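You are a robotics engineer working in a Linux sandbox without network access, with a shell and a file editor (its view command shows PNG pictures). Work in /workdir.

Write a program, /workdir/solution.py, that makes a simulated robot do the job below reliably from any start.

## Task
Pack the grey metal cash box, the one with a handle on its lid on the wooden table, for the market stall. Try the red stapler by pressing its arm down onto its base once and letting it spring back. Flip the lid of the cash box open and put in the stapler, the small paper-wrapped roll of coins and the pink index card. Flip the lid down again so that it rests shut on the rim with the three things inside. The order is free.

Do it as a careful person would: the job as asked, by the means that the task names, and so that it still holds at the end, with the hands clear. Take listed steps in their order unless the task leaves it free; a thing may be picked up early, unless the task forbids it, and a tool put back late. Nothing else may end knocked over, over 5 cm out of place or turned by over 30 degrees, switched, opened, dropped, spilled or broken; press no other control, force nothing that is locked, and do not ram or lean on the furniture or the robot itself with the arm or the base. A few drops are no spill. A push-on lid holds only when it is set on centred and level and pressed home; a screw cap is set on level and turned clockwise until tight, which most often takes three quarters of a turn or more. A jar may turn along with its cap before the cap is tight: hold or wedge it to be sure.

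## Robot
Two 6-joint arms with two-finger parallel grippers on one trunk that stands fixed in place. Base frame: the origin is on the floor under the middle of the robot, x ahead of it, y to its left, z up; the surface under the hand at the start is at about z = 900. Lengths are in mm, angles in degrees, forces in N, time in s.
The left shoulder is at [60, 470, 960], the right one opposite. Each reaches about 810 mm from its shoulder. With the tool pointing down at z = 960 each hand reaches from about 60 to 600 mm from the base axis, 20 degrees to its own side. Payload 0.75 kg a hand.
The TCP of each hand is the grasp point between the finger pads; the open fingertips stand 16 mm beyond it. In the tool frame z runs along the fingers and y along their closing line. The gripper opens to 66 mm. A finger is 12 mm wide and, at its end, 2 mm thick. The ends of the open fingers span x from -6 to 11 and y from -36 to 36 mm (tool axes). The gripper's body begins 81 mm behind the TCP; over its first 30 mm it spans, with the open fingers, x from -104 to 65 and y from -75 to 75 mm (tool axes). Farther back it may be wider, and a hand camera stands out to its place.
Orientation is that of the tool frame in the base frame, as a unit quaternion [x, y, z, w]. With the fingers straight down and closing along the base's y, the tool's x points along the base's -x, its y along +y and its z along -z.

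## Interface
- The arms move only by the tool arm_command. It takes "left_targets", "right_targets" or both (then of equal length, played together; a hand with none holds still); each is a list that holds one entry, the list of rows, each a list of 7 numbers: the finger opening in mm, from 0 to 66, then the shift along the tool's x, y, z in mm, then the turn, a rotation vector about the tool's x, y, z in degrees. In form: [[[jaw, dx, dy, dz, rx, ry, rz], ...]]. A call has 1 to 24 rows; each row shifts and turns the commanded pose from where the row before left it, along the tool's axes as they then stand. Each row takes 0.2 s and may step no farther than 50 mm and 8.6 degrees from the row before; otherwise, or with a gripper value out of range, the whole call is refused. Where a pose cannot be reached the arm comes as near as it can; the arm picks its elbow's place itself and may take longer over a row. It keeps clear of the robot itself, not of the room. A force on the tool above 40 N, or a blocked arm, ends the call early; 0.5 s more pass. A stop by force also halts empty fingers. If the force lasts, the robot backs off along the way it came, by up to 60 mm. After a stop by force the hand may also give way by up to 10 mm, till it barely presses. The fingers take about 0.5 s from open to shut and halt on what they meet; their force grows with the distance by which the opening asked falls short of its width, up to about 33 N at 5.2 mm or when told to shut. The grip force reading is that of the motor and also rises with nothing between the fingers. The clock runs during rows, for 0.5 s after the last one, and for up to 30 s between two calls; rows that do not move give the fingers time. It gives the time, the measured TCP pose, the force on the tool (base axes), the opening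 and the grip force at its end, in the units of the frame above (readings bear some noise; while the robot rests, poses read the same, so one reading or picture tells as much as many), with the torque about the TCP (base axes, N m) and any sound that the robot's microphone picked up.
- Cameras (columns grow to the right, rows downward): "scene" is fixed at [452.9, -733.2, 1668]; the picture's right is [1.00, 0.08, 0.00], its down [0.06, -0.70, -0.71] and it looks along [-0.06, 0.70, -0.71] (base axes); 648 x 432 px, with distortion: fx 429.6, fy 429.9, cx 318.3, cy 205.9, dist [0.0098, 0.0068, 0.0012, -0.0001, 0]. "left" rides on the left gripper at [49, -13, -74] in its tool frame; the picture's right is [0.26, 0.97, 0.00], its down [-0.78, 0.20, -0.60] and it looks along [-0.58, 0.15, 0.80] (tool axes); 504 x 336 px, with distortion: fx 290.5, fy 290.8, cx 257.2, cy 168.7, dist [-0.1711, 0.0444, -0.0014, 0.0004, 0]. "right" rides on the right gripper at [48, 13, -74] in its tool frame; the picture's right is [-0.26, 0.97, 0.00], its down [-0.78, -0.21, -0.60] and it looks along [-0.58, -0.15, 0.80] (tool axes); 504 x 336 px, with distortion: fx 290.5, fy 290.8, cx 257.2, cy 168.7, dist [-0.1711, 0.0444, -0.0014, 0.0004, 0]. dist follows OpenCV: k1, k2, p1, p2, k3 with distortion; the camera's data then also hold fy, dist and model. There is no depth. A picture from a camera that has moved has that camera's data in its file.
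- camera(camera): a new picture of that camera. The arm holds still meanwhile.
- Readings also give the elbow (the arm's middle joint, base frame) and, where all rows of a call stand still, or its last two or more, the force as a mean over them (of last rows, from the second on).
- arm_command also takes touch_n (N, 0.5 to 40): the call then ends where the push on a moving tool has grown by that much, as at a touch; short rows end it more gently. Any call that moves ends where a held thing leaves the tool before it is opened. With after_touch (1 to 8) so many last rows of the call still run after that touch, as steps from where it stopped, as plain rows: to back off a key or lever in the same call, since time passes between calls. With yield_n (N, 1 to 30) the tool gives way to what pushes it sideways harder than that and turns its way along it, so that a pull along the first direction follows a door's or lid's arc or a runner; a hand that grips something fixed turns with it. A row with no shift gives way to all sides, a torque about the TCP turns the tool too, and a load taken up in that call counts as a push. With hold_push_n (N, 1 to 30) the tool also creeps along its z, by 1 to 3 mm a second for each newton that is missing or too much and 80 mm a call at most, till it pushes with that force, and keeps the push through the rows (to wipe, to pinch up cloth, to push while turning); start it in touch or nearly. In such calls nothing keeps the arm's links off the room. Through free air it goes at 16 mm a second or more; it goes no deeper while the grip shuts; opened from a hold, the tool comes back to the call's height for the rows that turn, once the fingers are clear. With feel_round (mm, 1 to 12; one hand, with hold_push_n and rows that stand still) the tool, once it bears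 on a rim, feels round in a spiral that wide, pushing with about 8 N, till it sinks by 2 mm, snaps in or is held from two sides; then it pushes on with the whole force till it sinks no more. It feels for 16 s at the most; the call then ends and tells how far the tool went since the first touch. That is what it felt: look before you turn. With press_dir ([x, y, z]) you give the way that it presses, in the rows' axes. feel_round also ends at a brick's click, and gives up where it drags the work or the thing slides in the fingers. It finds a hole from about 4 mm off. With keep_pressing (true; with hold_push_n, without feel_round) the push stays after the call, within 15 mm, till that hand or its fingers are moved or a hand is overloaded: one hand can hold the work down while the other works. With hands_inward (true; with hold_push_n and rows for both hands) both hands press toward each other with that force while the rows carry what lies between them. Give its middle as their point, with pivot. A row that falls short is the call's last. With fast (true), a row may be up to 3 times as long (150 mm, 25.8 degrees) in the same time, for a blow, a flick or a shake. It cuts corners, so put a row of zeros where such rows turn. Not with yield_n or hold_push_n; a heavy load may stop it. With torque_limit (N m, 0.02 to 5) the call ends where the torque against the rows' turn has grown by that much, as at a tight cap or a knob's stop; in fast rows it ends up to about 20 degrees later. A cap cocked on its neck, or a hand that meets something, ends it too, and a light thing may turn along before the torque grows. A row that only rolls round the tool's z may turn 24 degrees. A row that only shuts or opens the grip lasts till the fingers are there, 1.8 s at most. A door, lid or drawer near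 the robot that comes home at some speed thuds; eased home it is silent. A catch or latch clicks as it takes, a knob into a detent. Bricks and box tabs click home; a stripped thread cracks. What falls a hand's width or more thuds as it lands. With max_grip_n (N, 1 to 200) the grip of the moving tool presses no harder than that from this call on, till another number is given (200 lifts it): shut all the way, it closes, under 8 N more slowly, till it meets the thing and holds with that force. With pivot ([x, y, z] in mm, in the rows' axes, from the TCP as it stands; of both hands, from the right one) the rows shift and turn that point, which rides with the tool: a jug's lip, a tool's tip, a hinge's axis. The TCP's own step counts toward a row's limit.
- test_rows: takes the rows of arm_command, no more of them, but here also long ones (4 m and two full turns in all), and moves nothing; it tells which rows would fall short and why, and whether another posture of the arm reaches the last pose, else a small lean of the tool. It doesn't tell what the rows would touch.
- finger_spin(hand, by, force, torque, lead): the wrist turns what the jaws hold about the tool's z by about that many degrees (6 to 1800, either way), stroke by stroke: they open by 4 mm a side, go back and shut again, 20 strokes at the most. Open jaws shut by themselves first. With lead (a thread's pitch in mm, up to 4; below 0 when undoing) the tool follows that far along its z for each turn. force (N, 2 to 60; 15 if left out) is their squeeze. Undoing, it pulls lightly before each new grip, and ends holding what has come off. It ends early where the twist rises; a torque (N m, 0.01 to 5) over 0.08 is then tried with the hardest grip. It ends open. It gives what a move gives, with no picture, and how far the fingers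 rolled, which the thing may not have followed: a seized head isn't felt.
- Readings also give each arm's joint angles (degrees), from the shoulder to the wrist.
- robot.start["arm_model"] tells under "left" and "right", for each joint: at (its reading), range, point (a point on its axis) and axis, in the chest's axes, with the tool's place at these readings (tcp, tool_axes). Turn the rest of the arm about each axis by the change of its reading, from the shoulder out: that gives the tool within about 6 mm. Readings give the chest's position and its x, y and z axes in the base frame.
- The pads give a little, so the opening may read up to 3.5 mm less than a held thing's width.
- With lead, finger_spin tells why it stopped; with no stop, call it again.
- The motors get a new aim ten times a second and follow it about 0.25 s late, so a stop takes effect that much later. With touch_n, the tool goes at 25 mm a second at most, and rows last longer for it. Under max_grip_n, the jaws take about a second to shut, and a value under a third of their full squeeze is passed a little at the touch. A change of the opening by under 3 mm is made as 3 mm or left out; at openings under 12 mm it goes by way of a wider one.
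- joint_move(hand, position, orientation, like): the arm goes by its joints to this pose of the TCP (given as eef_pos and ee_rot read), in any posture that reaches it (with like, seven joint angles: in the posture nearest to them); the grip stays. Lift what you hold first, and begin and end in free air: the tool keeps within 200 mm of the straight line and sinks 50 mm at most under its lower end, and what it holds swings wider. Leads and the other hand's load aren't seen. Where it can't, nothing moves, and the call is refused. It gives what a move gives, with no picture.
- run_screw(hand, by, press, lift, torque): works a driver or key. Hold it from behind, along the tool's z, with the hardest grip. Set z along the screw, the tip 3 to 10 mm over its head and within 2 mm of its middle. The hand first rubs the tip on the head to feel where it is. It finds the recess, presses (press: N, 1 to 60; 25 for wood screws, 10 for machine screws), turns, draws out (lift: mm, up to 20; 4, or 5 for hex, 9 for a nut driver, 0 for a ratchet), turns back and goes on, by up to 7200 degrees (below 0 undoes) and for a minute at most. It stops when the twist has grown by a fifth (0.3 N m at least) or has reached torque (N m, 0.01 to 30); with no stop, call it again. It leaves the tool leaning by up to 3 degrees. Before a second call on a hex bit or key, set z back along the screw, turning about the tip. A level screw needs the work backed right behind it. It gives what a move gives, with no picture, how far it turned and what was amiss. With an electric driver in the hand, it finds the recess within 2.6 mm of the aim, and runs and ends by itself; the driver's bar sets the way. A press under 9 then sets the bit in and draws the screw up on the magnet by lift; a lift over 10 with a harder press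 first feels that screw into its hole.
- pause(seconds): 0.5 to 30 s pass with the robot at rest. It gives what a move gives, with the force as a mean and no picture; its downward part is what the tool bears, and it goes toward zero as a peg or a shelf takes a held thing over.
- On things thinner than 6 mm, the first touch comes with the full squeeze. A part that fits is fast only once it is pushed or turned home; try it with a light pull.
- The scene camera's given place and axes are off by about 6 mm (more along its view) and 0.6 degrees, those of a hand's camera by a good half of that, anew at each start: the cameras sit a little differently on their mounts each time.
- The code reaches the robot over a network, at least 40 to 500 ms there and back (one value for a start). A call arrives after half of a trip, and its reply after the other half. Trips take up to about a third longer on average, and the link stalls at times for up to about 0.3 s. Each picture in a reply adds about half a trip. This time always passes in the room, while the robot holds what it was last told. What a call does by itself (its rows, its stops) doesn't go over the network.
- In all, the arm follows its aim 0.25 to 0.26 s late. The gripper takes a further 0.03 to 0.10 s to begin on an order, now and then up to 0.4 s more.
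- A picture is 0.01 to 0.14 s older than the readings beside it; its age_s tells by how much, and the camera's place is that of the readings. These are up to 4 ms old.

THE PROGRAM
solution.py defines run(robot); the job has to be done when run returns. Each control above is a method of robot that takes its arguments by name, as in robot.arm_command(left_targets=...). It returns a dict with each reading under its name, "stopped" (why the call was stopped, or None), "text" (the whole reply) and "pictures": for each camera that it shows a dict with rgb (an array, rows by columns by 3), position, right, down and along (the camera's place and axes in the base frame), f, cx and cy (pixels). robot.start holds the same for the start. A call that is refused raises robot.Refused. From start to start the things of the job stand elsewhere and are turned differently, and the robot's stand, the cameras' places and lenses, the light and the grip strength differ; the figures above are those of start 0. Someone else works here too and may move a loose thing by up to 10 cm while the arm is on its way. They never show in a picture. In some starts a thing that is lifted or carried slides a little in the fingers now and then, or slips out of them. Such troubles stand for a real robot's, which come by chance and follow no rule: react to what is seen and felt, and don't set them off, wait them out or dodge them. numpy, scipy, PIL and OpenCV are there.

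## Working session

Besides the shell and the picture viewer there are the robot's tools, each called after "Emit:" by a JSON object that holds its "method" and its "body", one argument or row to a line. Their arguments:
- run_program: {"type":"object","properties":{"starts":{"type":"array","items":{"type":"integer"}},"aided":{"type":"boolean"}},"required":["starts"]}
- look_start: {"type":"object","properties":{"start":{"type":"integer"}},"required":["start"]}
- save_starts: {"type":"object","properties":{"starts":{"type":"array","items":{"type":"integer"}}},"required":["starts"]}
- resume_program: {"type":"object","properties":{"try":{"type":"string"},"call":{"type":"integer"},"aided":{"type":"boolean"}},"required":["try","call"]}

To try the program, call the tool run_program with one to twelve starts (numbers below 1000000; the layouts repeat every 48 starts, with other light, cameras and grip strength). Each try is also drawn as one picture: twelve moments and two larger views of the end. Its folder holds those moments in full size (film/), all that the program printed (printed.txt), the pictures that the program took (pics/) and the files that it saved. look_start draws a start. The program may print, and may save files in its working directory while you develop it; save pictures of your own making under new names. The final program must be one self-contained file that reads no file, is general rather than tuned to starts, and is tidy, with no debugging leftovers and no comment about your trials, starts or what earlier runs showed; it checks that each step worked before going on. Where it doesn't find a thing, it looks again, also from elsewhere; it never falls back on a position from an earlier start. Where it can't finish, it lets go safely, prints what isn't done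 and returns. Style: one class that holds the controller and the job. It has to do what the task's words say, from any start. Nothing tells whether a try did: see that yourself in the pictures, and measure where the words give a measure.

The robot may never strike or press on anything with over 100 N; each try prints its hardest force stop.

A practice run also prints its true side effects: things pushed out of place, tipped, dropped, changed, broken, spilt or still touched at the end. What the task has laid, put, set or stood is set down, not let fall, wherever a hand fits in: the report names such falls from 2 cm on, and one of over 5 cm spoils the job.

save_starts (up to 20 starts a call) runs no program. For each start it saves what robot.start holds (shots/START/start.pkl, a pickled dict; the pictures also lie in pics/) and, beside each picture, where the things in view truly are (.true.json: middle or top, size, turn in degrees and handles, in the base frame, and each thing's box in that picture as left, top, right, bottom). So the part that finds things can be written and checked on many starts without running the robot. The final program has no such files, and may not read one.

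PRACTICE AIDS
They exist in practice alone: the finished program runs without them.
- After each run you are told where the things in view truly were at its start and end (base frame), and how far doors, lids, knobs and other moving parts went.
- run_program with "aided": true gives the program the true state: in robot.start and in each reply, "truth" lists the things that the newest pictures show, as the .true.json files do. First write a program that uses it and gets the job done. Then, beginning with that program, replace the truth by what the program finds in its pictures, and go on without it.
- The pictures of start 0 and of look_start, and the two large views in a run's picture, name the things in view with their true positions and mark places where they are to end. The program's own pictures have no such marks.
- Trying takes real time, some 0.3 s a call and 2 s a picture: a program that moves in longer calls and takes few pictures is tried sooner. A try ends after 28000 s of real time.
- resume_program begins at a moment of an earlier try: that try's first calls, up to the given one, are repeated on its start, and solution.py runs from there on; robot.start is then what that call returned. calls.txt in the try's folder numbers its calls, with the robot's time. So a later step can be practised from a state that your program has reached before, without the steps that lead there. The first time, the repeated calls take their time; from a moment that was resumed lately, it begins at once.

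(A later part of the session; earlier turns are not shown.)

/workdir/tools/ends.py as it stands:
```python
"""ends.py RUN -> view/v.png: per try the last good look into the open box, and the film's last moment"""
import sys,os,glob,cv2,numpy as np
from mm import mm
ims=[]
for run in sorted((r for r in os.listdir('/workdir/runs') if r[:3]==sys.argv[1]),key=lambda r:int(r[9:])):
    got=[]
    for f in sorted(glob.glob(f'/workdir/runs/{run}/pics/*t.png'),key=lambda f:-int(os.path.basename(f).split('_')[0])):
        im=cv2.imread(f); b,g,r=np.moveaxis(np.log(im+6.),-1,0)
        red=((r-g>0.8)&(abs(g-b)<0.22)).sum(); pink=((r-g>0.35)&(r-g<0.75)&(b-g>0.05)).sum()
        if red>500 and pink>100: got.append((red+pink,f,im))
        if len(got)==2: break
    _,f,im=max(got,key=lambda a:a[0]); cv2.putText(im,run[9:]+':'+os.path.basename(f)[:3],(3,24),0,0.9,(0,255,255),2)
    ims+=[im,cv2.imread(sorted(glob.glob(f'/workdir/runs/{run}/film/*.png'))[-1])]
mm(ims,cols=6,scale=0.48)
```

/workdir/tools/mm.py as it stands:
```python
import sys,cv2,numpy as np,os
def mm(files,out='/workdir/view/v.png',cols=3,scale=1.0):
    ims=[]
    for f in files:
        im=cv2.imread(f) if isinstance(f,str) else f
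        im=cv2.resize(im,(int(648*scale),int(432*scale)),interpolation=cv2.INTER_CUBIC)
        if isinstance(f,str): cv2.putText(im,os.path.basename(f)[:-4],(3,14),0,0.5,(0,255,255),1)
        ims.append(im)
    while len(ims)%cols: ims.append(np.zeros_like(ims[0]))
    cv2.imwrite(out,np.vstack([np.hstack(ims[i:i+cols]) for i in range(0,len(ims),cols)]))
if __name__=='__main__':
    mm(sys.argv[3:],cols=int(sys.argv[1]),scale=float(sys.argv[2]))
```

Emit:
{"method": "run_program", "body": {
  "starts": [108,109,110,111,112,113,114,115,116,117,118,119]
}}

```text
start 108: the program ran to its end; ended at 627 s after 384 calls; force stops 0; side effects: none; picture: runs/048_start108/film.png
truly, at the start (base frame, mm): stapler arm middle [351.0, 100.0, 941.0], turned to -0.0 degrees (shut 0.0, open 9.0); cash box lid middle [494.0, -119.0, 976.0], turned to -0.0 degrees (shut 0.0, open 105.0); stapler middle [352.0, 99.0, 916.0], turned 132.0 degrees; cash box middle [492.0, -119.0, 926.0], turned 90.0 degrees; coin roll middle [357.0, -175.0, 912.0], turned 151.0 degrees; index card middle [383.0, 277.0, 901.0], turned -164.0 degrees; rubber stamp middle [350.0, -380.0, 939.0], turned 90.0 degrees; postal scale middle [420.0, -710.0, 909.0], turned -90.0 degrees; postal scale tare button middle [334.0, -765.0, 919.0], slid to -0.0 (shut 0.0, open 2.0); badge press ram middle [705.0, -310.0, 1046.0], slid to -0.0 (shut 0.0, open 75.0)
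truly, at the end (base frame, mm): cash box lid middle [489.0, -120.0, 976.0], turned to -0.0 degrees (shut 0.0, open 105.0); cash box middle [487.0, -120.0, 926.0], turned 91.0 degrees; index card middle [499.0, -142.0, 905.0], turned -95.0 degrees; rubber stamp middle [350.0, -380.0, 939.0], turned 90.0 degrees; postal scale middle [420.0, -710.0, 909.0], turned -90.0 degrees; postal scale tare button middle [334.0, -765.0, 919.0], slid to -0.0 (shut 0.0, open 2.0)
truly, parts that move: stapler arm turns from 0 (shut) to 9 (open) degrees: -0 at the start, -0 to 9 on the way, -0 at the end; cash box lid turns from 0 (shut) to 105 (open) degrees: -0 at the start, -0 to 105 on the way, -0 at the end; postal scale tare button slides from 0 (shut) to 2 (open) mm: -0 at the start, -0 to -0 on the way, -0 at the end; badge press ram slides from 0 (shut) to 75 (open) mm: -0 at the start, -0 to -0 on the way, -0 at the end; binding punch punch lever turns from 0 (shut) to 70 (open) degrees: -0 at the start, -0 to -0 on the way, -0 at the end; badge press hand lever turns from 0 (shut) to 85 (open) degrees: -0 at the start, -0 to -0 on the way, -0 at the end; safe three key slides from 0 (shut) to 2 (open) mm: -0 at the start, -0 to -0 on the way, -0 at the end; safe two key slides from 0 (shut) to 2 (open) mm: -0 at the start, -0 to -0 on the way, -0 at the end
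Could not yet open the lid: the stapler has met something on its way down.

start 109: the program ran to its end; ended at 520 s after 324 calls; force stops 0; side effects: none; picture: runs/048_start109/film.png
truly, at the start (base frame, mm): stapler arm middle [468.0, 66.0, 941.0], turned to -0.0 degrees (shut 0.0, open 9.0); cash box lid middle [524.0, -211.0, 976.0], turned to -0.0 degrees (shut 0.0, open 105.0); stapler middle [469.0, 67.0, 916.0], turned -116.0 degrees; cash box middle [522.0, -211.0, 926.0], turned 79.0 degrees; coin roll middle [389.0, -213.0, 912.0], turned 90.0 degrees; index card middle [398.0, 215.0, 901.0], turned 147.0 degrees; rubber stamp middle [400.0, -430.0, 939.0], turned 90.0 degrees; postal scale tare button middle [384.0, -715.0, 919.0], slid to -0.0 (shut 0.0, open 2.0); postal scale middle [470.0, -660.0, 909.0], turned -90.0 degrees; microwave door middle [56.0, -758.0, 1001.0], turned to 0.0 degrees (shut 0.0, open 100.0)
truly, at the end (base frame, mm): cash box lid middle [521.0, -212.0, 976.0], turned to -0.0 degrees (shut 0.0, open 105.0); cash box middle [519.0, -211.0, 926.0], turned 79.0 degrees; index card middle [495.0, -183.0, 905.0], turned -106.0 degrees; rubber stamp middle [400.0, -430.0, 939.0], turned 90.0 degrees; postal scale tare button middle [384.0, -715.0, 919.0], slid to -0.0 (shut 0.0, open 2.0); postal scale middle [470.0, -660.0, 909.0], turned -90.0 degrees; microwave door middle [56.0, -758.0, 1001.0], turned to 0.0 degrees (shut 0.0, open 100.0)
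truly, parts that move: stapler arm turns from 0 (shut) to 9 (open) degrees: -0 at the start, -0 to 9 on the way, -0 at the end; cash box lid turns from 0 (shut) to 105 (open) degrees: -0 at the start, -0 to 105 on the way, -0 at the end; postal scale tare button slides from 0 (shut) to 2 (open) mm: -0 at the start, -0 to -0 on the way, -0 at the end; microwave door turns from 0 (shut) to 100 (open) degrees: 0 at the start, 0 to 0 on the way, 0 at the end; badge press ram slides from 0 (shut) to 75 (open) mm: -0 at the start, -0 to -0 on the way, -0 at the end; binding punch punch lever turns from 0 (shut) to 70 (open) degrees: -0 at the start, -0 to -0 on the way, -0 at the end; badge press hand lever turns from 0 (shut) to 85 (open) degrees: -0 at the start, -0 to -0 on the way, -0 at the end; safe two key slides from 0 (shut) to 2 (open) mm: -0 at the start, -0 to -0 on the way, -0 at the end

start 110: the program ran to its end; ended at 652 s after 358 calls; force stops 0; side effects: none; picture: runs/048_start110/film.png
truly, at the start (base frame, mm): stapler arm middle [448.0, 3.0, 941.0], turned to -0.0 degrees (shut 0.0, open 9.0); cash box lid middle [590.0, -193.0, 976.0], turned to -0.0 degrees (shut 0.0, open 105.0); stapler middle [449.0, 4.0, 916.0], turned -153.0 degrees; cash box middle [590.0, -195.0, 926.0], turned 180.0 degrees; coin roll middle [465.0, -320.0, 912.0], turned 10.0 degrees; index card middle [412.0, 176.0, 901.0], turned 7.0 degrees; rubber stamp middle [400.0, -430.0, 939.0], turned 90.0 degrees; postal scale tare button middle [384.0, -715.0, 919.0], slid to -0.0 (shut 0.0, open 2.0); postal scale middle [470.0, -660.0, 909.0], turned -90.0 degrees; microwave door middle [56.0, -758.0, 1001.0], turned to 0.0 degrees (shut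 0.0, open 100.0)
truly, at the end (base frame, mm): cash box lid middle [587.0, -192.0, 976.0], turned to -0.0 degrees (shut 0.0, open 105.0); cash box middle [587.0, -194.0, 926.0], turned 179.0 degrees; coin roll middle [519.0, -211.0, 916.0], turned -26.0 degrees; index card middle [597.0, -199.0, 905.0], turned -92.0 degrees; rubber stamp middle [400.0, -430.0, 939.0], turned 90.0 degrees; postal scale tare button middle [384.0, -715.0, 919.0], slid to -0.0 (shut 0.0, open 2.0); postal scale middle [470.0, -660.0, 909.0], turned -90.0 degrees; microwave door middle [56.0, -758.0, 1001.0], turned to 0.0 degrees (shut 0.0, open 100.0)
truly, parts that move: stapler arm turns from 0 (shut) to 9 (open) degrees: -0 at the start, -0 to 9 on the way, -0 at the end; cash box lid turns from 0 (shut) to 105 (open) degrees: -0 at the start, -0 to 105 on the way, -0 at the end; postal scale tare button slides from 0 (shut) to 2 (open) mm: -0 at the start, -0 to -0 on the way, -0 at the end; microwave door turns from 0 (shut) to 100 (open) degrees: 0 at the start, 0 to 0 on the way, 0 at the end; badge press ram slides from 0 (shut) to 75 (open) mm: -0 at the start, -0 to -0 on the way, -0 at the end; binding punch punch lever turns from 0 (shut) to 70 (open) degrees: -0 at the start, -0 to -0 on the way, -0 at the end; badge press hand lever turns from 0 (shut) to 85 (open) degrees: -0 at the start, -0 to -0 on the way, -0 at the end; safe three key slides from 0 (shut) to 2 (open) mm: -0 at the start, -0 to -0 on the way, -0 at the end
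Could not yet try the stapler: the stapler does not show where it was.
Could not yet try the stapler: the stapler has been moved.

start 111: the program ran to its end; ended at 467 s after 284 calls; force stops 1, the hardest at 40 N; side effects: none; picture: runs/048_start111/film.png
truly, at the start (base frame, mm): stapler arm middle [408.0, 57.0, 941.0], turned to -0.0 degrees (shut 0.0, open 9.0); cash box lid middle [497.0, -247.0, 976.0], turned to -0.0 degrees (shut 0.0, open 105.0); stapler middle [409.0, 58.0, 916.0], turned -154.0 degrees; cash box middle [499.0, -247.0, 926.0], turned -88.0 degrees; coin roll middle [357.0, -110.0, 912.0], turned -44.0 degrees; index card middle [353.0, 213.0, 901.0], turned 164.0 degrees; rubber stamp middle [350.0, -384.0, 939.0], turned 90.0 degrees
truly, at the end (base frame, mm): stapler arm middle [519.0, -278.0, 947.0], turned to -0.0 degrees (shut 0.0, open 9.0); cash box lid middle [495.0, -254.0, 976.0], turned to -0.0 degrees (shut 0.0, open 105.0); stapler middle [519.0, -276.0, 922.0], turned -104.0 degrees; cash box middle [497.0, -254.0, 926.0], turned -86.0 degrees; index card middle [531.0, -228.0, 907.0], turned 94.0 degrees; rubber stamp middle [350.0, -384.0, 939.0], turned 90.0 degrees
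truly, parts that move: stapler arm turns from 0 (shut) to 9 (open) degrees: -0 at the start, -0 to 9 on the way, -0 at the end; cash box lid turns from 0 (shut) to 105 (open) degrees: -0 at the start, -0 to 105 on the way, -0 at the end; badge press ram slides from 0 (shut) to 75 (open) mm: -0 at the start, -0 to -0 on the way, -0 at the end; binding punch punch lever turns from 0 (shut) to 70 (open) degrees: -0 at the start, -0 to -0 on the way, -0 at the end; badge press hand lever turns from 0 (shut) to 85 (open) degrees: -0 at the start, -0 to -0 on the way, -0 at the end
Could not yet open the lid: the lid did not come up.
Could not yet put the coin roll in: stopped in row 7 (right hand): the force on the tool passed its limit at 40 N (the readings are from after the stop); the commanded pose is now the measured one.

start 112: the program ran to its end; ended at 412 s after 260 calls; force stops 0; side effects: none; picture: runs/048_start112/film.png
truly, at the start (base frame, mm): stapler arm middle [331.0, -25.0, 941.0], turned to -0.0 degrees (shut 0.0, open 9.0); cash box lid middle [573.0, -194.0, 976.0], turned to -0.0 degrees (shut 0.0, open 105.0); stapler middle [331.0, -24.0, 916.0], turned -80.0 degrees; cash box middle [573.0, -196.0, 926.0], turned -174.0 degrees; coin roll middle [331.0, -316.0, 912.0], turned 98.0 degrees; index card middle [388.0, 156.0, 901.0], turned 101.0 degrees; rubber stamp middle [350.0, -478.0, 939.0], turned 90.0 degrees; badge press ram middle [705.0, -408.0, 1046.0], slid to -0.0 (shut 0.0, open 75.0); postal scale middle [420.0, -810.0, 909.0], turned -90.0 degrees
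truly, at the end (base frame, mm): stapler arm middle [547.0, -178.0, 946.0], turned to -0.0 degrees (shut 0.0, open 9.0); cash box lid middle [575.0, -199.0, 976.0], turned to -0.0 degrees (shut 0.0, open 105.0); stapler middle [549.0, -179.0, 921.0], turned -175.0 degrees; cash box middle [575.0, -201.0, 926.0], turned -174.0 degrees; index card middle [560.0, -231.0, 905.0], turned -3.0 degrees; rubber stamp middle [350.0, -478.0, 939.0], turned 90.0 degrees; badge press ram middle [705.0, -408.0, 1046.0], slid to -0.0 (shut 0.0, open 75.0); postal scale middle [420.0, -810.0, 909.0], turned -90.0 degrees
truly, parts that move: stapler arm turns from 0 (shut) to 9 (open) degrees: -0 at the start, -0 to 9 on the way, -0 at the end; cash box lid turns from 0 (shut) to 105 (open) degrees: -0 at the start, -0 to 105 on the way, -0 at the end; badge press ram slides from 0 (shut) to 75 (open) mm: -0 at the start, -0 to -0 on the way, -0 at the end; badge press hand lever turns from 0 (shut) to 85 (open) degrees: -0 at the start, -0 to -0 on the way, -0 at the end; binding punch punch lever turns from 0 (shut) to 70 (open) degrees: -0 at the start, -0 to -0 on the way, -0 at the end; safe two key slides from 0 (shut) to 2 (open) mm: -0 at the start, -0 to -0 on the way, -0 at the end

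start 113: the program ran to its end; ended at 428 s after 273 calls; force stops 0; side effects: none; picture: runs/048_start113/film.png
truly, at the start (base frame, mm): stapler arm middle [454.0, 243.0, 941.0], turned to -0.0 degrees (shut 0.0, open 9.0); cash box lid middle [460.0, 54.0, 976.0], turned to -0.0 degrees (shut 0.0, open 105.0); stapler middle [453.0, 243.0, 916.0], turned -20.0 degrees; cash box middle [459.0, 56.0, 926.0], turned 14.0 degrees; coin roll middle [427.0, -137.0, 912.0], turned 17.0 degrees; index card middle [417.0, 398.0, 901.0], turned 22.0 degrees; postal scale tare button middle [384.0, -615.0, 919.0], slid to -0.0 (shut 0.0, open 2.0); postal scale middle [470.0, -560.0, 909.0], turned -90.0 degrees; microwave door middle [56.0, -658.0, 1001.0], turned to 0.0 degrees (shut 0.0, open 100.0); rubber stamp middle [400.0, -217.0, 939.0], turned 90.0 degrees; outgoing parcel middle [500.0, -800.0, 934.0], turned 90.0 degrees
truly, at the end (base frame, mm): stapler arm middle [428.0, 53.0, 947.0], turned to -0.0 degrees (shut 0.0, open 9.0); cash box lid middle [460.0, 63.0, 976.0], turned to -0.0 degrees (shut 0.0, open 105.0); stapler middle [427.0, 53.0, 922.0], turned 12.0 degrees; cash box middle [460.0, 65.0, 926.0], turned 14.0 degrees; coin roll middle [414.0, 98.0, 919.0], turned 28.0 degrees; index card middle [464.0, 60.0, 905.0], turned -11.0 degrees; postal scale tare button middle [384.0, -615.0, 919.0], slid to -0.0 (shut 0.0, open 2.0); postal scale middle [470.0, -560.0, 909.0], turned -90.0 degrees; microwave door middle [56.0, -658.0, 1001.0], turned to 0.0 degrees (shut 0.0, open 100.0); rubber stamp middle [400.0, -217.0, 939.0], turned 90.0 degrees; outgoing parcel middle [500.0, -800.0, 934.0], turned 90.0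 degrees
truly, parts that move: stapler arm turns from 0 (shut) to 9 (open) degrees: -0 at the start, -0 to 9 on the way, -0 at the end; cash box lid turns from 0 (shut) to 105 (open) degrees: -0 at the start, -0 to 105 on the way, -0 at the end; postal scale tare button slides from 0 (shut) to 2 (open) mm: -0 at the start, -0 to -0 on the way, -0 at the end; microwave door turns from 0 (shut) to 100 (open) degrees: 0 at the start, 0 to 0 on the way, 0 at the end; badge press ram slides from 0 (shut) to 75 (open) mm: -0 at the start, -0 to -0 on the way, -0 at the end; binding punch punch lever turns from 0 (shut) to 70 (open) degrees: -0 at the start, -0 to -0 on the way, -0 at the end; safe one key slides from 0 (shut) to 2 (open) mm: -0 at the start, -0 to -0 on the way, -0 at the end; safe two key slides from 0 (shut) to 2 (open) mm: -0 at the start, -0 to -0 on the way, -0 at the end

start 114: the program ran to its end; ended at 925 s after 460 calls; force stops 0; side effects: none; picture: runs/048_start114/film.png
truly, at the start (base frame, mm): stapler arm middle [346.0, 273.0, 941.0], turned to -0.0 degrees (shut 0.0, open 9.0); cash box lid middle [441.0, 65.0, 976.0], turned to -0.0 degrees (shut 0.0, open 105.0); stapler middle [345.0, 272.0, 916.0], turned 39.0 degrees; cash box middle [439.0, 65.0, 926.0], turned 91.0 degrees; coin roll middle [422.0, -157.0, 912.0], turned 136.0 degrees; index card middle [355.0, 416.0, 901.0], turned -171.0 degrees; postal scale tare button middle [334.0, -615.0, 919.0], slid to -0.0 (shut 0.0, open 2.0); postal scale middle [420.0, -560.0, 909.0], turned -90.0 degrees; rubber stamp middle [350.0, -212.0, 939.0], turned 90.0 degrees; microwave door middle [6.0, -658.0, 1001.0], turned to 0.0 degrees (shut 0.0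, open 100.0); outgoing parcel middle [450.0, -800.0, 934.0], turned 90.0 degrees
truly, at the end (base frame, mm): cash box lid middle [431.0, 58.0, 976.0], turned to -0.0 degrees (shut 0.0, open 105.0); cash box middle [429.0, 58.0, 926.0], turned 90.0 degrees; postal scale tare button middle [334.0, -615.0, 919.0], slid to -0.0 (shut 0.0, open 2.0); postal scale middle [420.0, -560.0, 909.0], turned -90.0 degrees; rubber stamp middle [350.0, -212.0, 939.0], turned 90.0 degrees; microwave door middle [6.0, -658.0, 1001.0], turned to 0.0 degrees (shut 0.0, open 100.0); outgoing parcel middle [450.0, -800.0, 934.0], turned 90.0 degrees
truly, parts that move: stapler arm turns from 0 (shut) to 9 (open) degrees: -0 at the start, -0 to 9 on the way, -0 at the end; cash box lid turns from 0 (shut) to 105 (open) degrees: -0 at the start, -0 to 105 on the way, -0 at the end; postal scale tare button slides from 0 (shut) to 2 (open) mm: -0 at the start, -0 to -0 on the way, -0 at the end; microwave door turns from 0 (shut) to 100 (open) degrees: 0 at the start, 0 to 0 on the way, 0 at the end; badge press ram slides from 0 (shut) to 75 (open) mm: -0 at the start, -0 to -0 on the way, -0 at the end; badge press hand lever turns from 0 (shut) to 85 (open) degrees: -0 at the start, -0 to -0 on the way, -0 at the end; safe three key slides from 0 (shut) to 2 (open) mm: -0 at the start, -0 to -0 on the way, -0 at the end; safe two key slides from 0 (shut) to 2 (open) mm: -0 at the start, -0 to -0 on the way, -0 at the end
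Could not yet open the lid: stopped in row 5 (right hand): the held thing left the tool; the commanded pose is now the measured one.
Could not yet open the lid: the fingers missed the coin roll.
Could not yet open the lid: the fingers missed the coin roll.
Could not yet open the lid: the fingers missed the coin roll.

start 115: the program ran to its end; ended at 638 s after 358 calls; force stops 0; side effects: none; picture: runs/048_start115/film.png
truly, at the start (base frame, mm): stapler arm middle [376.0, 114.0, 941.0], turned to -0.0 degrees (shut 0.0, open 9.0); cash box lid middle [535.0, -168.0, 976.0], turned to -0.0 degrees (shut 0.0, open 105.0); stapler middle [377.0, 114.0, 916.0], turned 166.0 degrees; cash box middle [533.0, -168.0, 926.0], turned 95.0 degrees; coin roll middle [374.0, -149.0, 912.0], turned -136.0 degrees; index card middle [343.0, 278.0, 901.0], turned 6.0 degrees; rubber stamp middle [350.0, -380.0, 939.0], turned 90.0 degrees; postal scale middle [420.0, -610.0, 909.0], turned -90.0 degrees; postal scale tare button middle [334.0, -665.0, 919.0], slid to -0.0 (shut 0.0, open 2.0); microwave door middle [6.0, -708.0, 1001.0], turned to 0.0 degrees (shut 0.0, open 100.0); badge press ram middle [705.0, -310.0, 1046.0], slid to -0.0 (shut 0.0, open 75.0)
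truly, at the end (base frame, mm): cash box lid middle [532.0, -164.0, 976.0], turned to -0.0 degrees (shut 0.0, open 105.0); cash box middle [530.0, -164.0, 926.0], turned 96.0 degrees; index card middle [547.0, -166.0, 905.0], turned 90.0 degrees; rubber stamp middle [350.0, -380.0, 939.0], turned 90.0 degrees; postal scale middle [420.0, -610.0, 909.0], turned -90.0 degrees; postal scale tare button middle [334.0, -665.0, 919.0], slid to -0.0 (shut 0.0, open 2.0); badge press ram middle [705.0, -310.0, 1046.0], slid to -0.0 (shut 0.0, open 75.0)
truly, parts that move: stapler arm turns from 0 (shut) to 9 (open) degrees: -0 at the start, -0 to 9 on the way, -0 at the end; cash box lid turns from 0 (shut) to 105 (open) degrees: -0 at the start, -0 to 105 on the way, -0 at the end; postal scale tare button slides from 0 (shut) to 2 (open) mm: -0 at the start, -0 to -0 on the way, -0 at the end; microwave door turns from 0 (shut) to 100 (open) degrees: 0 at the start, 0 to 0 on the way, 0 at the end; badge press ram slides from 0 (shut) to 75 (open) mm: -0 at the start, -0 to -0 on the way, -0 at the end; binding punch punch lever turns from 0 (shut) to 70 (open) degrees: -0 at the start, -0 to -0 on the way, -0 at the end; badge press hand lever turns from 0 (shut) to 85 (open) degrees: -0 at the start, -0 to -0 on the way, -0 at the end; safe three key slides from 0 (shut) to 2 (open) mm: -0 at the start, -0 to -0 on the way, -0 at the end

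start 116: the program ran to its end; ended at 450 s after 263 calls; force stops 1, the hardest at 42 N; side effects: none; picture: runs/048_start116/film.png
truly, at the start (base frame, mm): stapler arm middle [387.0, 203.0, 941.0], turned to -0.0 degrees (shut 0.0, open 9.0); cash box lid middle [501.0, -77.0, 976.0], turned to -0.0 degrees (shut 0.0, open 105.0); stapler middle [386.0, 203.0, 916.0], turned -10.0 degrees; cash box middle [503.0, -76.0, 926.0], turned -62.0 degrees; coin roll middle [321.0, -112.0, 912.0], turned 48.0 degrees; index card middle [355.0, 314.0, 901.0], turned 157.0 degrees; rubber stamp middle [350.0, -274.0, 939.0], turned 90.0 degrees; postal scale middle [420.0, -610.0, 909.0], turned -90.0 degrees; postal scale tare button middle [334.0, -665.0, 919.0], slid to -0.0 (shut 0.0, open 2.0); microwave door middle [6.0, -708.0, 1001.0], turned to 0.0 degrees (shut 0.0, open 100.0)
truly, at the end (base frame, mm): cash box lid middle [492.0, -77.0, 976.0], turned to -0.0 degrees (shut 0.0, open 105.0); cash box middle [494.0, -76.0, 926.0], turned -62.0 degrees; postal scale middle [420.0, -610.0, 909.0], turned -90.0 degrees; postal scale tare button middle [334.0, -665.0, 919.0], slid to -0.0 (shut 0.0, open 2.0); rubber stamp middle [350.0, -274.0, 939.0], turned 90.0 degrees; microwave door middle [6.0, -708.0, 1001.0], turned to 0.0 degrees (shut 0.0, open 100.0)
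truly, parts that move: stapler arm turns from 0 (shut) to 9 (open) degrees: -0 at the start, -0 to 8.6 on the way, -0 at the end; cash box lid turns from 0 (shut) to 105 (open) degrees: -0 at the start, -0 to 105 on the way, -0 at the end; postal scale tare button slides from 0 (shut) to 2 (open) mm: -0 at the start, -0 to -0 on the way, -0 at the end; microwave door turns from 0 (shut) to 100 (open) degrees: 0 at the start, 0 to 0 on the way, 0 at the end; badge press ram slides from 0 (shut) to 75 (open) mm: -0 at the start, -0 to -0 on the way, -0 at the end; badge press hand lever turns from 0 (shut) to 85 (open) degrees: -0 at the start, -0 to -0 on the way, -0 at the end; safe one key slides from 0 (shut) to 2 (open) mm: -0 at the start, -0 to -0 on the way, -0 at the end; safe two key slides from 0 (shut) to 2 (open) mm: -0 at the start, -0 to -0 on the way, -0 at the end

start 117: the program ran to its end; ended at 493 s after 319 calls; force stops 0; side effects: none; picture: runs/048_start117/film.png
truly, at the start (base frame, mm): stapler arm middle [390.0, -7.0, 941.0], turned to -0.0 degrees (shut 0.0, open 9.0); cash box lid middle [556.0, -211.0, 976.0], turned to -0.0 degrees (shut 0.0, open 105.0); stapler middle [389.0, -8.0, 916.0], turned 27.0 degrees; cash box middle [556.0, -213.0, 926.0], turned -176.0 degrees; coin roll middle [311.0, -271.0, 912.0], turned -106.0 degrees; index card middle [340.0, 125.0, 901.0], turned 77.0 degrees; rubber stamp middle [350.0, -481.0, 939.0], turned 90.0 degrees
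truly, at the end (base frame, mm): stapler arm middle [546.0, -225.0, 947.0], turned to -0.0 degrees (shut 0.0, open 9.0); cash box lid middle [557.0, -217.0, 976.0], turned to -0.0 degrees (shut 0.0, open 105.0); stapler middle [544.0, -225.0, 922.0], turned 17.0 degrees; cash box middle [558.0, -220.0, 926.0], turned -176.0 degrees; index card middle [591.0, -246.0, 905.0], turned -5.0 degrees; rubber stamp middle [350.0, -481.0, 939.0], turned 90.0 degrees
truly, parts that move: stapler arm turns from 0 (shut) to 9 (open) degrees: -0 at the start, -0 to 9 on the way, -0 at the end; cash box lid turns from 0 (shut) to 105 (open) degrees: -0 at the start, -0 to 105 on the way, -0 at the end; badge press ram slides from 0 (shut) to 75 (open) mm: -0 at the start, -0 to -0 on the way, -0 at the end; badge press hand lever turns from 0 (shut) to 85 (open) degrees: -0 at the start, -0 to -0 on the way, -0 at the end; binding punch punch lever turns from 0 (shut) to 70 (open) degrees: -0 at the start, -0 to -0 on the way, -0 at the end; safe three key slides from 0 (shut) to 2 (open) mm: -0 at the start, -0 to -0 on the way, -0 at the end
Could not yet try the stapler: the stapler does not show where it was.
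Could not yet try the stapler: the stapler has been moved.
Could not yet open the lid: the lid did not come up.

start 118: the program ran to its end; ended at 547 s after 315 calls; force stops 0; side effects: none; picture: runs/048_start118/film.png
truly, at the start (base frame, mm): stapler arm middle [367.0, -149.0, 941.0], turned to -0.0 degrees (shut 0.0, open 9.0); cash box lid middle [607.0, -276.0, 976.0], turned to -0.0 degrees (shut 0.0, open 105.0); stapler middle [367.0, -148.0, 916.0], turned -70.0 degrees; cash box middle [607.0, -278.0, 926.0], turned 173.0 degrees; coin roll middle [358.0, -332.0, 912.0], turned -96.0 degrees; index card middle [349.0, 98.0, 901.0], turned 6.0 degrees; rubber stamp middle [350.0, -576.0, 939.0], turned 90.0 degrees; bulb box middle [624.0, 735.0, 1005.0], turned -92.0 degrees
truly, at the end (base frame, mm): cash box lid middle [607.0, -281.0, 976.0], turned to -0.0 degrees (shut 0.0, open 105.0); cash box middle [607.0, -284.0, 926.0], turned 171.0 degrees; index card middle [570.0, -288.0, 905.0], turned -101.0 degrees; rubber stamp middle [350.0, -576.0, 939.0], turned 90.0 degrees; bulb box middle [624.0, 735.0, 1005.0], turned -92.0 degrees
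truly, parts that move: stapler arm turns from 0 (shut) to 9 (open) degrees: -0 at the start, -0 to 9 on the way, -0 at the end; cash box lid turns from 0 (shut) to 105 (open) degrees: -0 at the start, -0 to 105 on the way, -0 at the end; hand vacuum power button slides from 0 (shut) to 2 (open) mm: -0 at the start, -0 to -0 on the way, -0 at the end; badge press ram slides from 0 (shut) to 75 (open) mm: -0 at the start, -0 to -0 on the way, -0 at the end; badge press hand lever turns from 0 (shut) to 85 (open) degrees: -0 at the start, -0 to -0 on the way, -0 at the end; binding punch punch lever turns from 0 (shut) to 70 (open) degrees: -0 at the start, -0 to -0 on the way, -0 at the end; safe one key slides from 0 (shut) to 2 (open) mm: -0 at the start, -0 to -0 on the way, -0 at the end; safe three key slides from 0 (shut) to 2 (open) mm: -0 at the start, -0 to -0 on the way, -0 at the end
Could not yet put the coin roll in: stopped in row 7 (right hand): the held thing left the tool; the commanded pose is now the measured one.

start 119: the program ran to its end; ended at 499 s after 279 calls; force stops 0; side effects: coin roll was dropped, not set down; coin roll was let fall 8 cm into its place; picture: runs/048_start119/film.png
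truly, at the start (base frame, mm): stapler arm middle [361.0, -134.0, 941.0], turned to -0.0 degrees (shut 0.0, open 9.0); cash box lid middle [603.0, -230.0, 976.0], turned to -0.0 degrees (shut 0.0, open 105.0); stapler middle [360.0, -134.0, 916.0], turned -20.0 degrees; cash box middle [603.0, -232.0, 926.0], turned 175.0 degrees; coin roll middle [383.0, -332.0, 912.0], turned 73.0 degrees; index card middle [379.0, 188.0, 901.0], turned -91.0 degrees; rubber stamp middle [350.0, -480.0, 939.0], turned 90.0 degrees
truly, at the end (base frame, mm): cash box lid middle [602.0, -235.0, 976.0], turned to -0.0 degrees (shut 0.0, open 105.0); cash box middle [602.0, -237.0, 926.0], turned 174.0 degrees; index card middle [619.0, -276.0, 905.0], turned 174.0 degrees; rubber stamp middle [350.0, -480.0, 939.0], turned 90.0 degrees
truly, parts that move: stapler arm turns from 0 (shut) to 9 (open) degrees: -0 at the start, -0 to 9 on the way, -0 at the end; cash box lid turns from 0 (shut) to 105 (open) degrees: -0 at the start, -0 to 105 on the way, -0 at the end; badge press ram slides from 0 (shut) to 75 (open) mm: -0 at the start, -0 to -0 on the way, -0 at the end; badge press hand lever turns from 0 (shut) to 85 (open) degrees: -0 at the start, -0 to -0 on the way, -0 at the end; binding punch punch lever turns from 0 (shut) to 70 (open) degrees: -0 at the start, -0 to -0 on the way, -0 at the end; safe two key slides from 0 (shut) to 2 (open) mm: -0 at the start, -0 to -0 on the way, -0 at the end; safe one key slides from 0 (shut) to 2 (open) mm: -0 at the start, -0 to -0 on the way, -0 at the end
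Could not yet put the coin roll in: stopped in row 8 (right hand): the held thing left the tool; the commanded pose is now the measured one.
```

```bash
cd /workdir; cp solution.py solution_048.py; cat tools/tr.sh; ls runs/048_start119 | head; grep -n "left the tool" runs/048_start11{4,8,9}/calls.txt | cut -c1-300; tail -3 runs/048_start119/calls.txt | cut -c1-400
```

```text
#!/bin/sh
# tr.sh run from to : compact trace between call numbers
awk -v a=$2 -v b=$3 '$1>=a && $1<=b' /workdir/runs/$1/trace.txt | grep -v -E "^[0-9]+ (set_jaw|travel) .*w [0-9.]+ +$" | sed -e 's/  */ /g' | cut -c1-${4:-170}
calls.txt
film
film.png
pics
printed.txt
solution.py
277 495.0 s camera
278 496.5 s arm_command
279 498.9 s arm_command
```

```bash
cd /workdir/tools; OMP_NUM_THREADS=1 python3 ends.py 048; ls ../view | head -30
```

```text
c.png
g3.pkl
g3b.pkl
m0.png
m12.png
m18.png
m24.png
m30.png
m36.png
m42.png
m6.png
summ.txt
v.png
```

View /workdir/view/v.png

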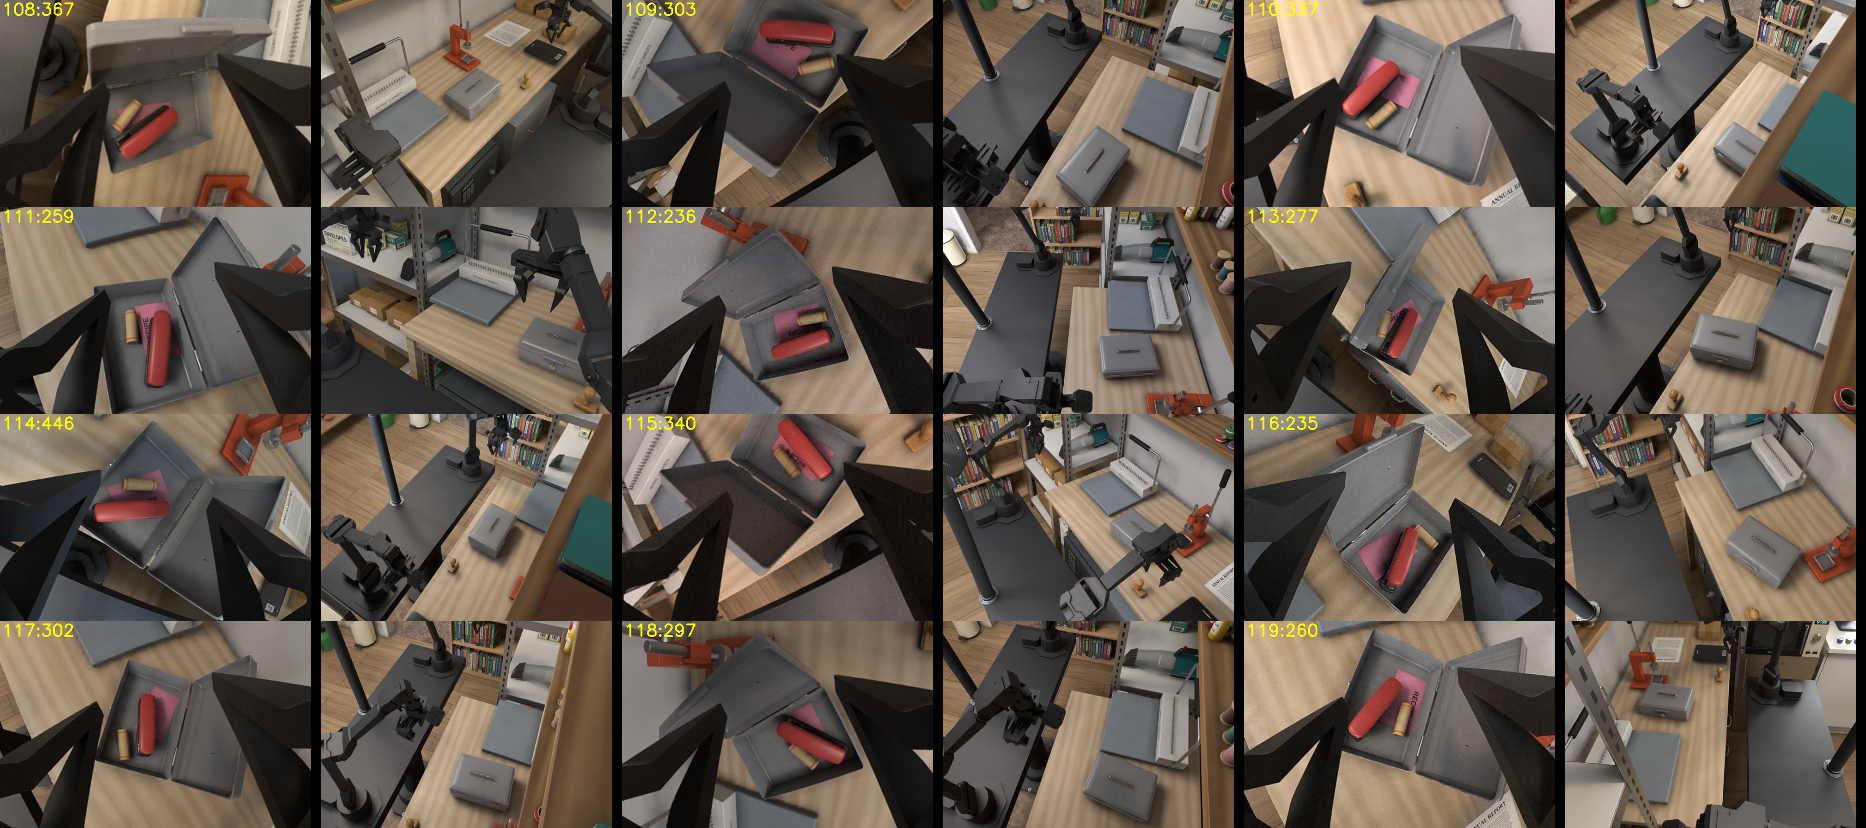

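```bash
cd /workdir; cat exp/full.py; grep -l "left the tool" runs/*/printed.txt | tr '\n' ' '; echo; grep -h "left the tool\|slipped" runs/0[2-4]*/printed.txt | cut -c1-140 | sort | uniq -c | sort -rn | head -30
```

```text
def run(robot):
    def job(robot):
        t=time.process_time(); p=CashBoxPacker(robot); trace(p,robot); p.work()
        print('calls',len(robot.log),'t',int(robot.last['time']),'cpu',int(time.process_time()-t))
    dev(robot,job,4200)
runs/010_start3/printed.txt runs/029_start22/printed.txt runs/029_start25/printed.txt runs/029_start9/printed.txt runs/031_start9/printed.txt runs/040_start49/printed.txt runs/040_start84/printed.txt runs/042_start82/printed.txt runs/042_start88/printed.txt runs/042_start93/printed.txt runs/047_start33/printed.txt runs/048_start114/printed.txt runs/048_start118/printed.txt runs/048_start119/printed.txt 
      4 Could not yet put the coin roll in: stopped in row 8 (right hand): the held thing left the tool; the commanded pose is now the measured one.
      2 Could not yet put the index card in: the index card has slipped from the fingers.
      2 Could not yet put the coin roll in: stopped in row 7 (right hand): the held thing left the tool; the commanded pose is now the measured one.
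      1 stopped in row 9 (right hand): the held thing left the tool; the comma
      1 Could not yet put the index card in: stopped in row 15 (left hand): the held thing left the tool; the commanded pose is now the measured one
      1 Could not yet put the coin roll in: stopped in row 12 (right hand): the held thing left the tool; the commanded pose is now the measured one
      1 Could not yet open the lid: stopped in row 5 (right hand): the held thing left the tool; the commanded pose is now the measured one.
      1 <run_path>.Setback: stopped in row 9 (right hand): the held thing left the tool; the commanded pose is now the measured one
      1 <run_path>.Setback: stopped in row 8 (right hand): the held thing left the tool; the commanded pose is now the measured one
      1 <run_path>.Setback: stopped in row 6 (right hand): the held thing left the tool; the commanded pose is now the measured one
```

```bash
cd /workdir; for r in 040_start49 040_start84 042_start82 042_start88 042_start93 047_start33; do echo "== $r"; n=$(grep -n "left the tool" runs/$r/trace.txt | head -1 | cut -d: -f1); sed -n "$((n-7)),$((n+1))p" runs/$r/trace.txt | sed -e 's/  */ /g' | cut -c1-200; done; ls runs/047_start33; sed -n 1,80p tools/judge.py | head -80
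```

```text
== 040_start49
158 set_jaw r [ 462 -300 965] e [ 1 -1 3] F [14 3 -2] el61 w 37.1 
159 glide r [ 445 -291 940] e [0 0 1] F [22 5 0] el69 w 37.1 
160 see r None False cash[ 0.2 1. -0.6] lid 105.0
161 glide r [ 430 -285 919] e [ 0 -1 0] F [20 5 -2] el75 w 37.1 
162 set_jaw r [ 430 -285 919] e [ 0 -1 0] F [15 2 0] el75 w 24.6 coin[417,-268,913,-51,0] 
163 glide r [ 431 -284 987] e [ 0 0 -3] F [ -1 -1 -11] el68 w 24.6 coin[417,-267,980,-51,0] 
163 >> put t=307 cpu=34 real=516
164 travel r [ 496 -254 1026] e [0 0 0] F [ 0 0 -2] el64 w 0.0 coin[504,-251,912,5,0] stopped in row 12 (right hand): the held thing left the tool
164 << SETBACK put stopped in row 12 (right hand): the held thing left the tool; the commanded pose is now the measured one
== 040_start84
118 set_jaw l [228 223 930] e [ 0 -1 0] F [-1 7 5] el112 w 55.9 
119 glide l [249 242 923] e [0 0 2] F [ 1 -14 -8] el116 w 55.9 
121 see l None False cash[-2.5 -3.6 1.3] lid 105.0
122 glide l [266 259 915] e [ 0 -1 1] F [ 1 -13 -8] el119 w 55.9 
123 set_jaw l [266 259 916] e [1 0 1] F [ 3 -12 -2] el119 w 1.1 inde[315,309,907,47,6] 
124 glide l [ 308 260 1004] e [-1 1 -1] F [ 0 0 -10] el114 w 0.9 inde[356,311,990,47,12] 
124 >> put t=205 cpu=25 real=344
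125 travel l [ 301 -47 1047] e [0 0 0] F [0 0 1] el84 w 0.0 cash[409,-14,926,-23,0] inde[464,-67,931,-31,157] lid-0.0 thud, click stopped in row 15 (left hand): the held thing left the tool;
125 << SETBACK put stopped in row 15 (left hand): the held thing left the tool; the commanded pose is now the measured one
== 042_start82
175 travel r [ 364 -232 965] e [0 0 0] F [-14 -7 -2] el77 w 66.0 
176 see r None False cash[-0.3 1.3 0.9] lid 105.0
177 set_jaw r [ 364 -231 965] e [-1 0 0] F [-15 -8 -3] el77 w 36.9 
178 glide r [ 348 -229 942] e [1 0 2] F [16 8 -1] el84 w 36.9 
182 see r coin roll True cash[-0.3 1.3 0.9] coin[ 2.5 -1.2 0.3] lid 105.0
183 glide r [ 334 -229 920] e [2 0 0] F [16 8 -2] el89 w 36.9 
184 set_jaw r [ 333 -228 921] e [1 1 1] F [16 10 0] el89 w 25.0 coin[321,-230,913,-159,0] 
185 glide r [ 333 -228 992] e [0 0 0] F [-5 -2 -2] el81 w 0.0 coin[317,-220,912,-163,62] stopped in row 8 (right hand): the held thing left the tool;
185 << SETBACK take stopped in row 8 (right hand): the held thing left the tool; the commanded pose is now the measured one
== 042_start88
118 travel r [379 -47 971] e [ 0 2 -1] F [-15 -15 -3] el65 w 66.0 
122 see r None False cash[ 4.1 -1.9 1. ] lid 105.0
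123 set_jaw r [379 -50 973] e [0 0 2] F [15 14 3] el65 w 36.9 
124 glide r [370 -38 941] e [-1 -1 -4] F [5 2 6] el68 w 36.9 
128 see r None False cash[ 4.1 -1.9 1. ] lid 105.0
129 glide r [367 -30 924] e [ 2 -2 1] F [ 2 -2 10] el69 w 37.2 
130 set_jaw r [367 -28 924] e [2 0 1] F [ 8 4 10] el69 w 23.4 coin[358,-25,913,2,2] 
131 glide r [366 -28 992] e [0 0 0] F [-2 -2 -1] el60 w 0.0 coin[365,-17,912,-2,62] stopped in row 7 (right hand): the held thing left the tool;
131 << SETBACK take stopped in row 7 (right hand): the held thing left the tool; the commanded pose is now the measured one
== 042_start93
172 travel r [ 343 -260 968] e [ 2 -1 1] F [3 3 6] el86 w 66.0 
176 see r None False cash[-8.3 3.8 0.5] lid 105.0
177 set_jaw r [ 340 -260 971] e [-1 -1 4] F [ 8 8 -2] el86 w 37.0 
178 glide r [ 337 -274 946] e [2 0 5] F [12 12 1] el92 w 37.0 
182 see r coin roll True coin[-7.8 3.6 0.8] cash[-8.3 3.8 0.5] lid 105.0
183 glide r [ 329 -285 921] e [-1 1 1] F [12 13 -2] el98 w 37.0 
184 set_jaw r [ 329 -286 921] e [0 1 1] F [12 12 0] el98 w 25.2 coin[331,-296,913,-140,0] 
185 glide r [ 330 -286 990] e [0 0 0] F [-2 -3 -1] el90 w 0.0 coin[339,-305,912,-142,118] stopped in row 8 (right hand): the held thing left the tool;
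185 << SETBACK take stopped in row 8 (right hand): the held thing left the tool; the commanded pose is now the measured one
== 047_start33
224 travel r [ 406 -124 958] e [-1 -1 -1] F [0 1 4] el106 w 65.9 
226 see r None False cash[-2.8 -1.4 -0. ] lid 105.0
227 set_jaw r [ 408 -123 959] e [1 0 0] F [-12 -7 0] el106 w 37.1 
228 glide r [ 414 -106 936] e [0 0 1] F [-10 -8 3] el104 w 37.1 
229 see r None False cash[-2.8 -1.5 -0. ] lid 105.0
230 glide r [420 -91 917] e [0 1 1] F [-10 -10 4] el102 w 37.1 
231 set_jaw r [420 -91 917] e [0 1 1] F [ -8 -10 4] el102 w 27.5 coin[426,-75,912,74,61] 
232 glide r [420 -91 984] e [0 0 0] F [5 4 3] el96 w 0.0 cash[591,-72,926,12,0] coin[442,-82,912,78,62] stopped in row 8 (right hand): the held thing left the tool;
232 << SETBACK take stopped in row 8 (right hand): the held thing left the tool; the commanded pose is now the measured one
calls.txt
film
film.png
log.pkl
pics
printed.txt
solution.py
state_110.pkl
state_127.pkl
state_14.pkl
state_194.pkl
state_197.pkl
state_221.pkl
state_241.pkl
state_271.pkl
state_299.pkl
state_34.pkl
state_40.pkl
state_57.pkl
state_88.pkl
trace.txt
"""what the logged truth says about each try of a run"""
from vis import *
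import os,re
for run in sorted((r for r in os.listdir('/workdir/runs') if r[:3] in sys.argv[1].split(',')),key=lambda r:(r[:3],int(r[9:]))):
    log=pickle.load(open(f'/workdir/runs/{run}/log.pkl','rb')); T={}; peaks=[]; up=False; inside={}; ev=[]; b0=None; stamp=None
    steps=[(int(l.split()[0]),l.split()[2]) for l in open(f'/workdir/runs/{run}/trace.txt') if '>>' in l]
    for i,(n,k,r) in enumerate(log):
        new={t['name']:t for t in r.get('truth',[])}; T.update(new); st=([s for c,s in steps if c<i] or [''])[-1]
        if r.get('heard') and 'thud' in str(r['heard']) and st!='try_stapler': ev.append('thud@%d(%s)'%(i,st))
        if r.get('stopped'): ev.append('stop@%d(%s:%s)'%(i,st,' '.join(re.findall(r'\d+ N|blocked|left the',r['stopped']))))
        if not T: continue
        a=T['stapler arm']['now']
        if a>1 and not up: peaks.append(0)
        up=a>1
        if up: peaks[-1]=max(peaks[-1],a)
        if b0 is None: b0=tp(T,BOX); stamp=tp(T,STAMP)
        for m in PACKED:
            if NAMES[m] in new: t=new[NAMES[m]]; inside[m]=np.r_[apply(inverse(lying(*tp(T,BOX))),np.array([t['centre']]))[0],t.get('tilt',0)].astype(int)
    if T: print(run[9:].rjust(3),'press',peaks,'lid',T['cash box lid']['now'],'box',wrapped(tp(T,BOX)-b0).astype(int),'stamp %.0f'%abs(tp(T,STAMP)-stamp).max(),*[m[:4]+str(v) for m,v in inside.items()],*ev,'HOME' if any(s=='press_home' for c,s in steps) else '')
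    else: print(run[9:].rjust(3),*ev,'HOME' if any(s=='press_home' for c,s in steps) else '')
```

```bash
cd /workdir; ls tools exp src; cat tools/build.py; cat src/dev*.py 2>/dev/null | head -120
```

```text
exp:
drop.py
e1.py
e2.py
e3.py
e4.py
e5.py
e6.py
e7.py
e8.py
f1.py
f2.py
f3.py
f4.py
f5.py
full.py
g1.py
g2.py
g3.py
g4.py
j1.py
j2.py
j3.py
raw.py

src:
arm2.py
arm3.py
kin.py

tools:
allchain.sh
an1.py
an2.py
an3.py
an4.py
an5.py
an6.py
an7.py
an8.py
b_box.py
b_box2.py
b_lid.py
b_thing.py
build.py
calls.py
camlib.py
chain.py
chain2.py
chain3.py
col.py
crop.py
cwhy.py
devlog.py
e1.py
e2.py
e3.py
e4.py
e5.py
e6.py
e7.py
e8.py
e9.py
efit.py
ends.py
fake.py
gfit.py
gfit2.py
judge.py
many.sh
mm.py
mont.py
plib.py
plot.py
replay.py
rv.py
short.sh
shorter.sh
sub.py
summ.py
surv.py
t_022.py
t_22.py
t_56.py
t_bad.py
t_cons.py
t_cons2.py
t_d.py
t_dir.py
t_drag.py
t_edge.py
t_edge2.py
t_fall.py
t_finger.py
t_finger2.py
t_fl.py
t_fl2.py
t_flick.py
t_flick2.py
t_front.py
t_front2.py
t_g.py
t_g2.py
t_grip.py
t_handle.py
t_held.py
t_hook.py
t_jump.py
t_jump2.py
t_k.py
t_lid.py
t_maps.py
t_miss.py
t_moved.py
t_or.py
t_person.py
t_piv.py
t_pri.py
t_pull.py
t_put.py
t_ref.py
t_same.py
t_scene.py
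t_st.py
t_sur.py
t_sur2.py
t_text.py
t_top.py
t_trav.py
t_why.py
tr.sh
truth.py
vis.py
import sys,glob
main=''.join(open(f).read() for f in sorted(glob.glob('/workdir/parts/*.py')))
if len(sys.argv)>1: main+='\n'+open('/workdir/tools/devlog.py').read()+''.join(open(f).read() for f in sys.argv[1:])
open('/workdir/solution.py','w').write(main); compile(main,'s','exec'); print(main.count('\n'),'lines')
```

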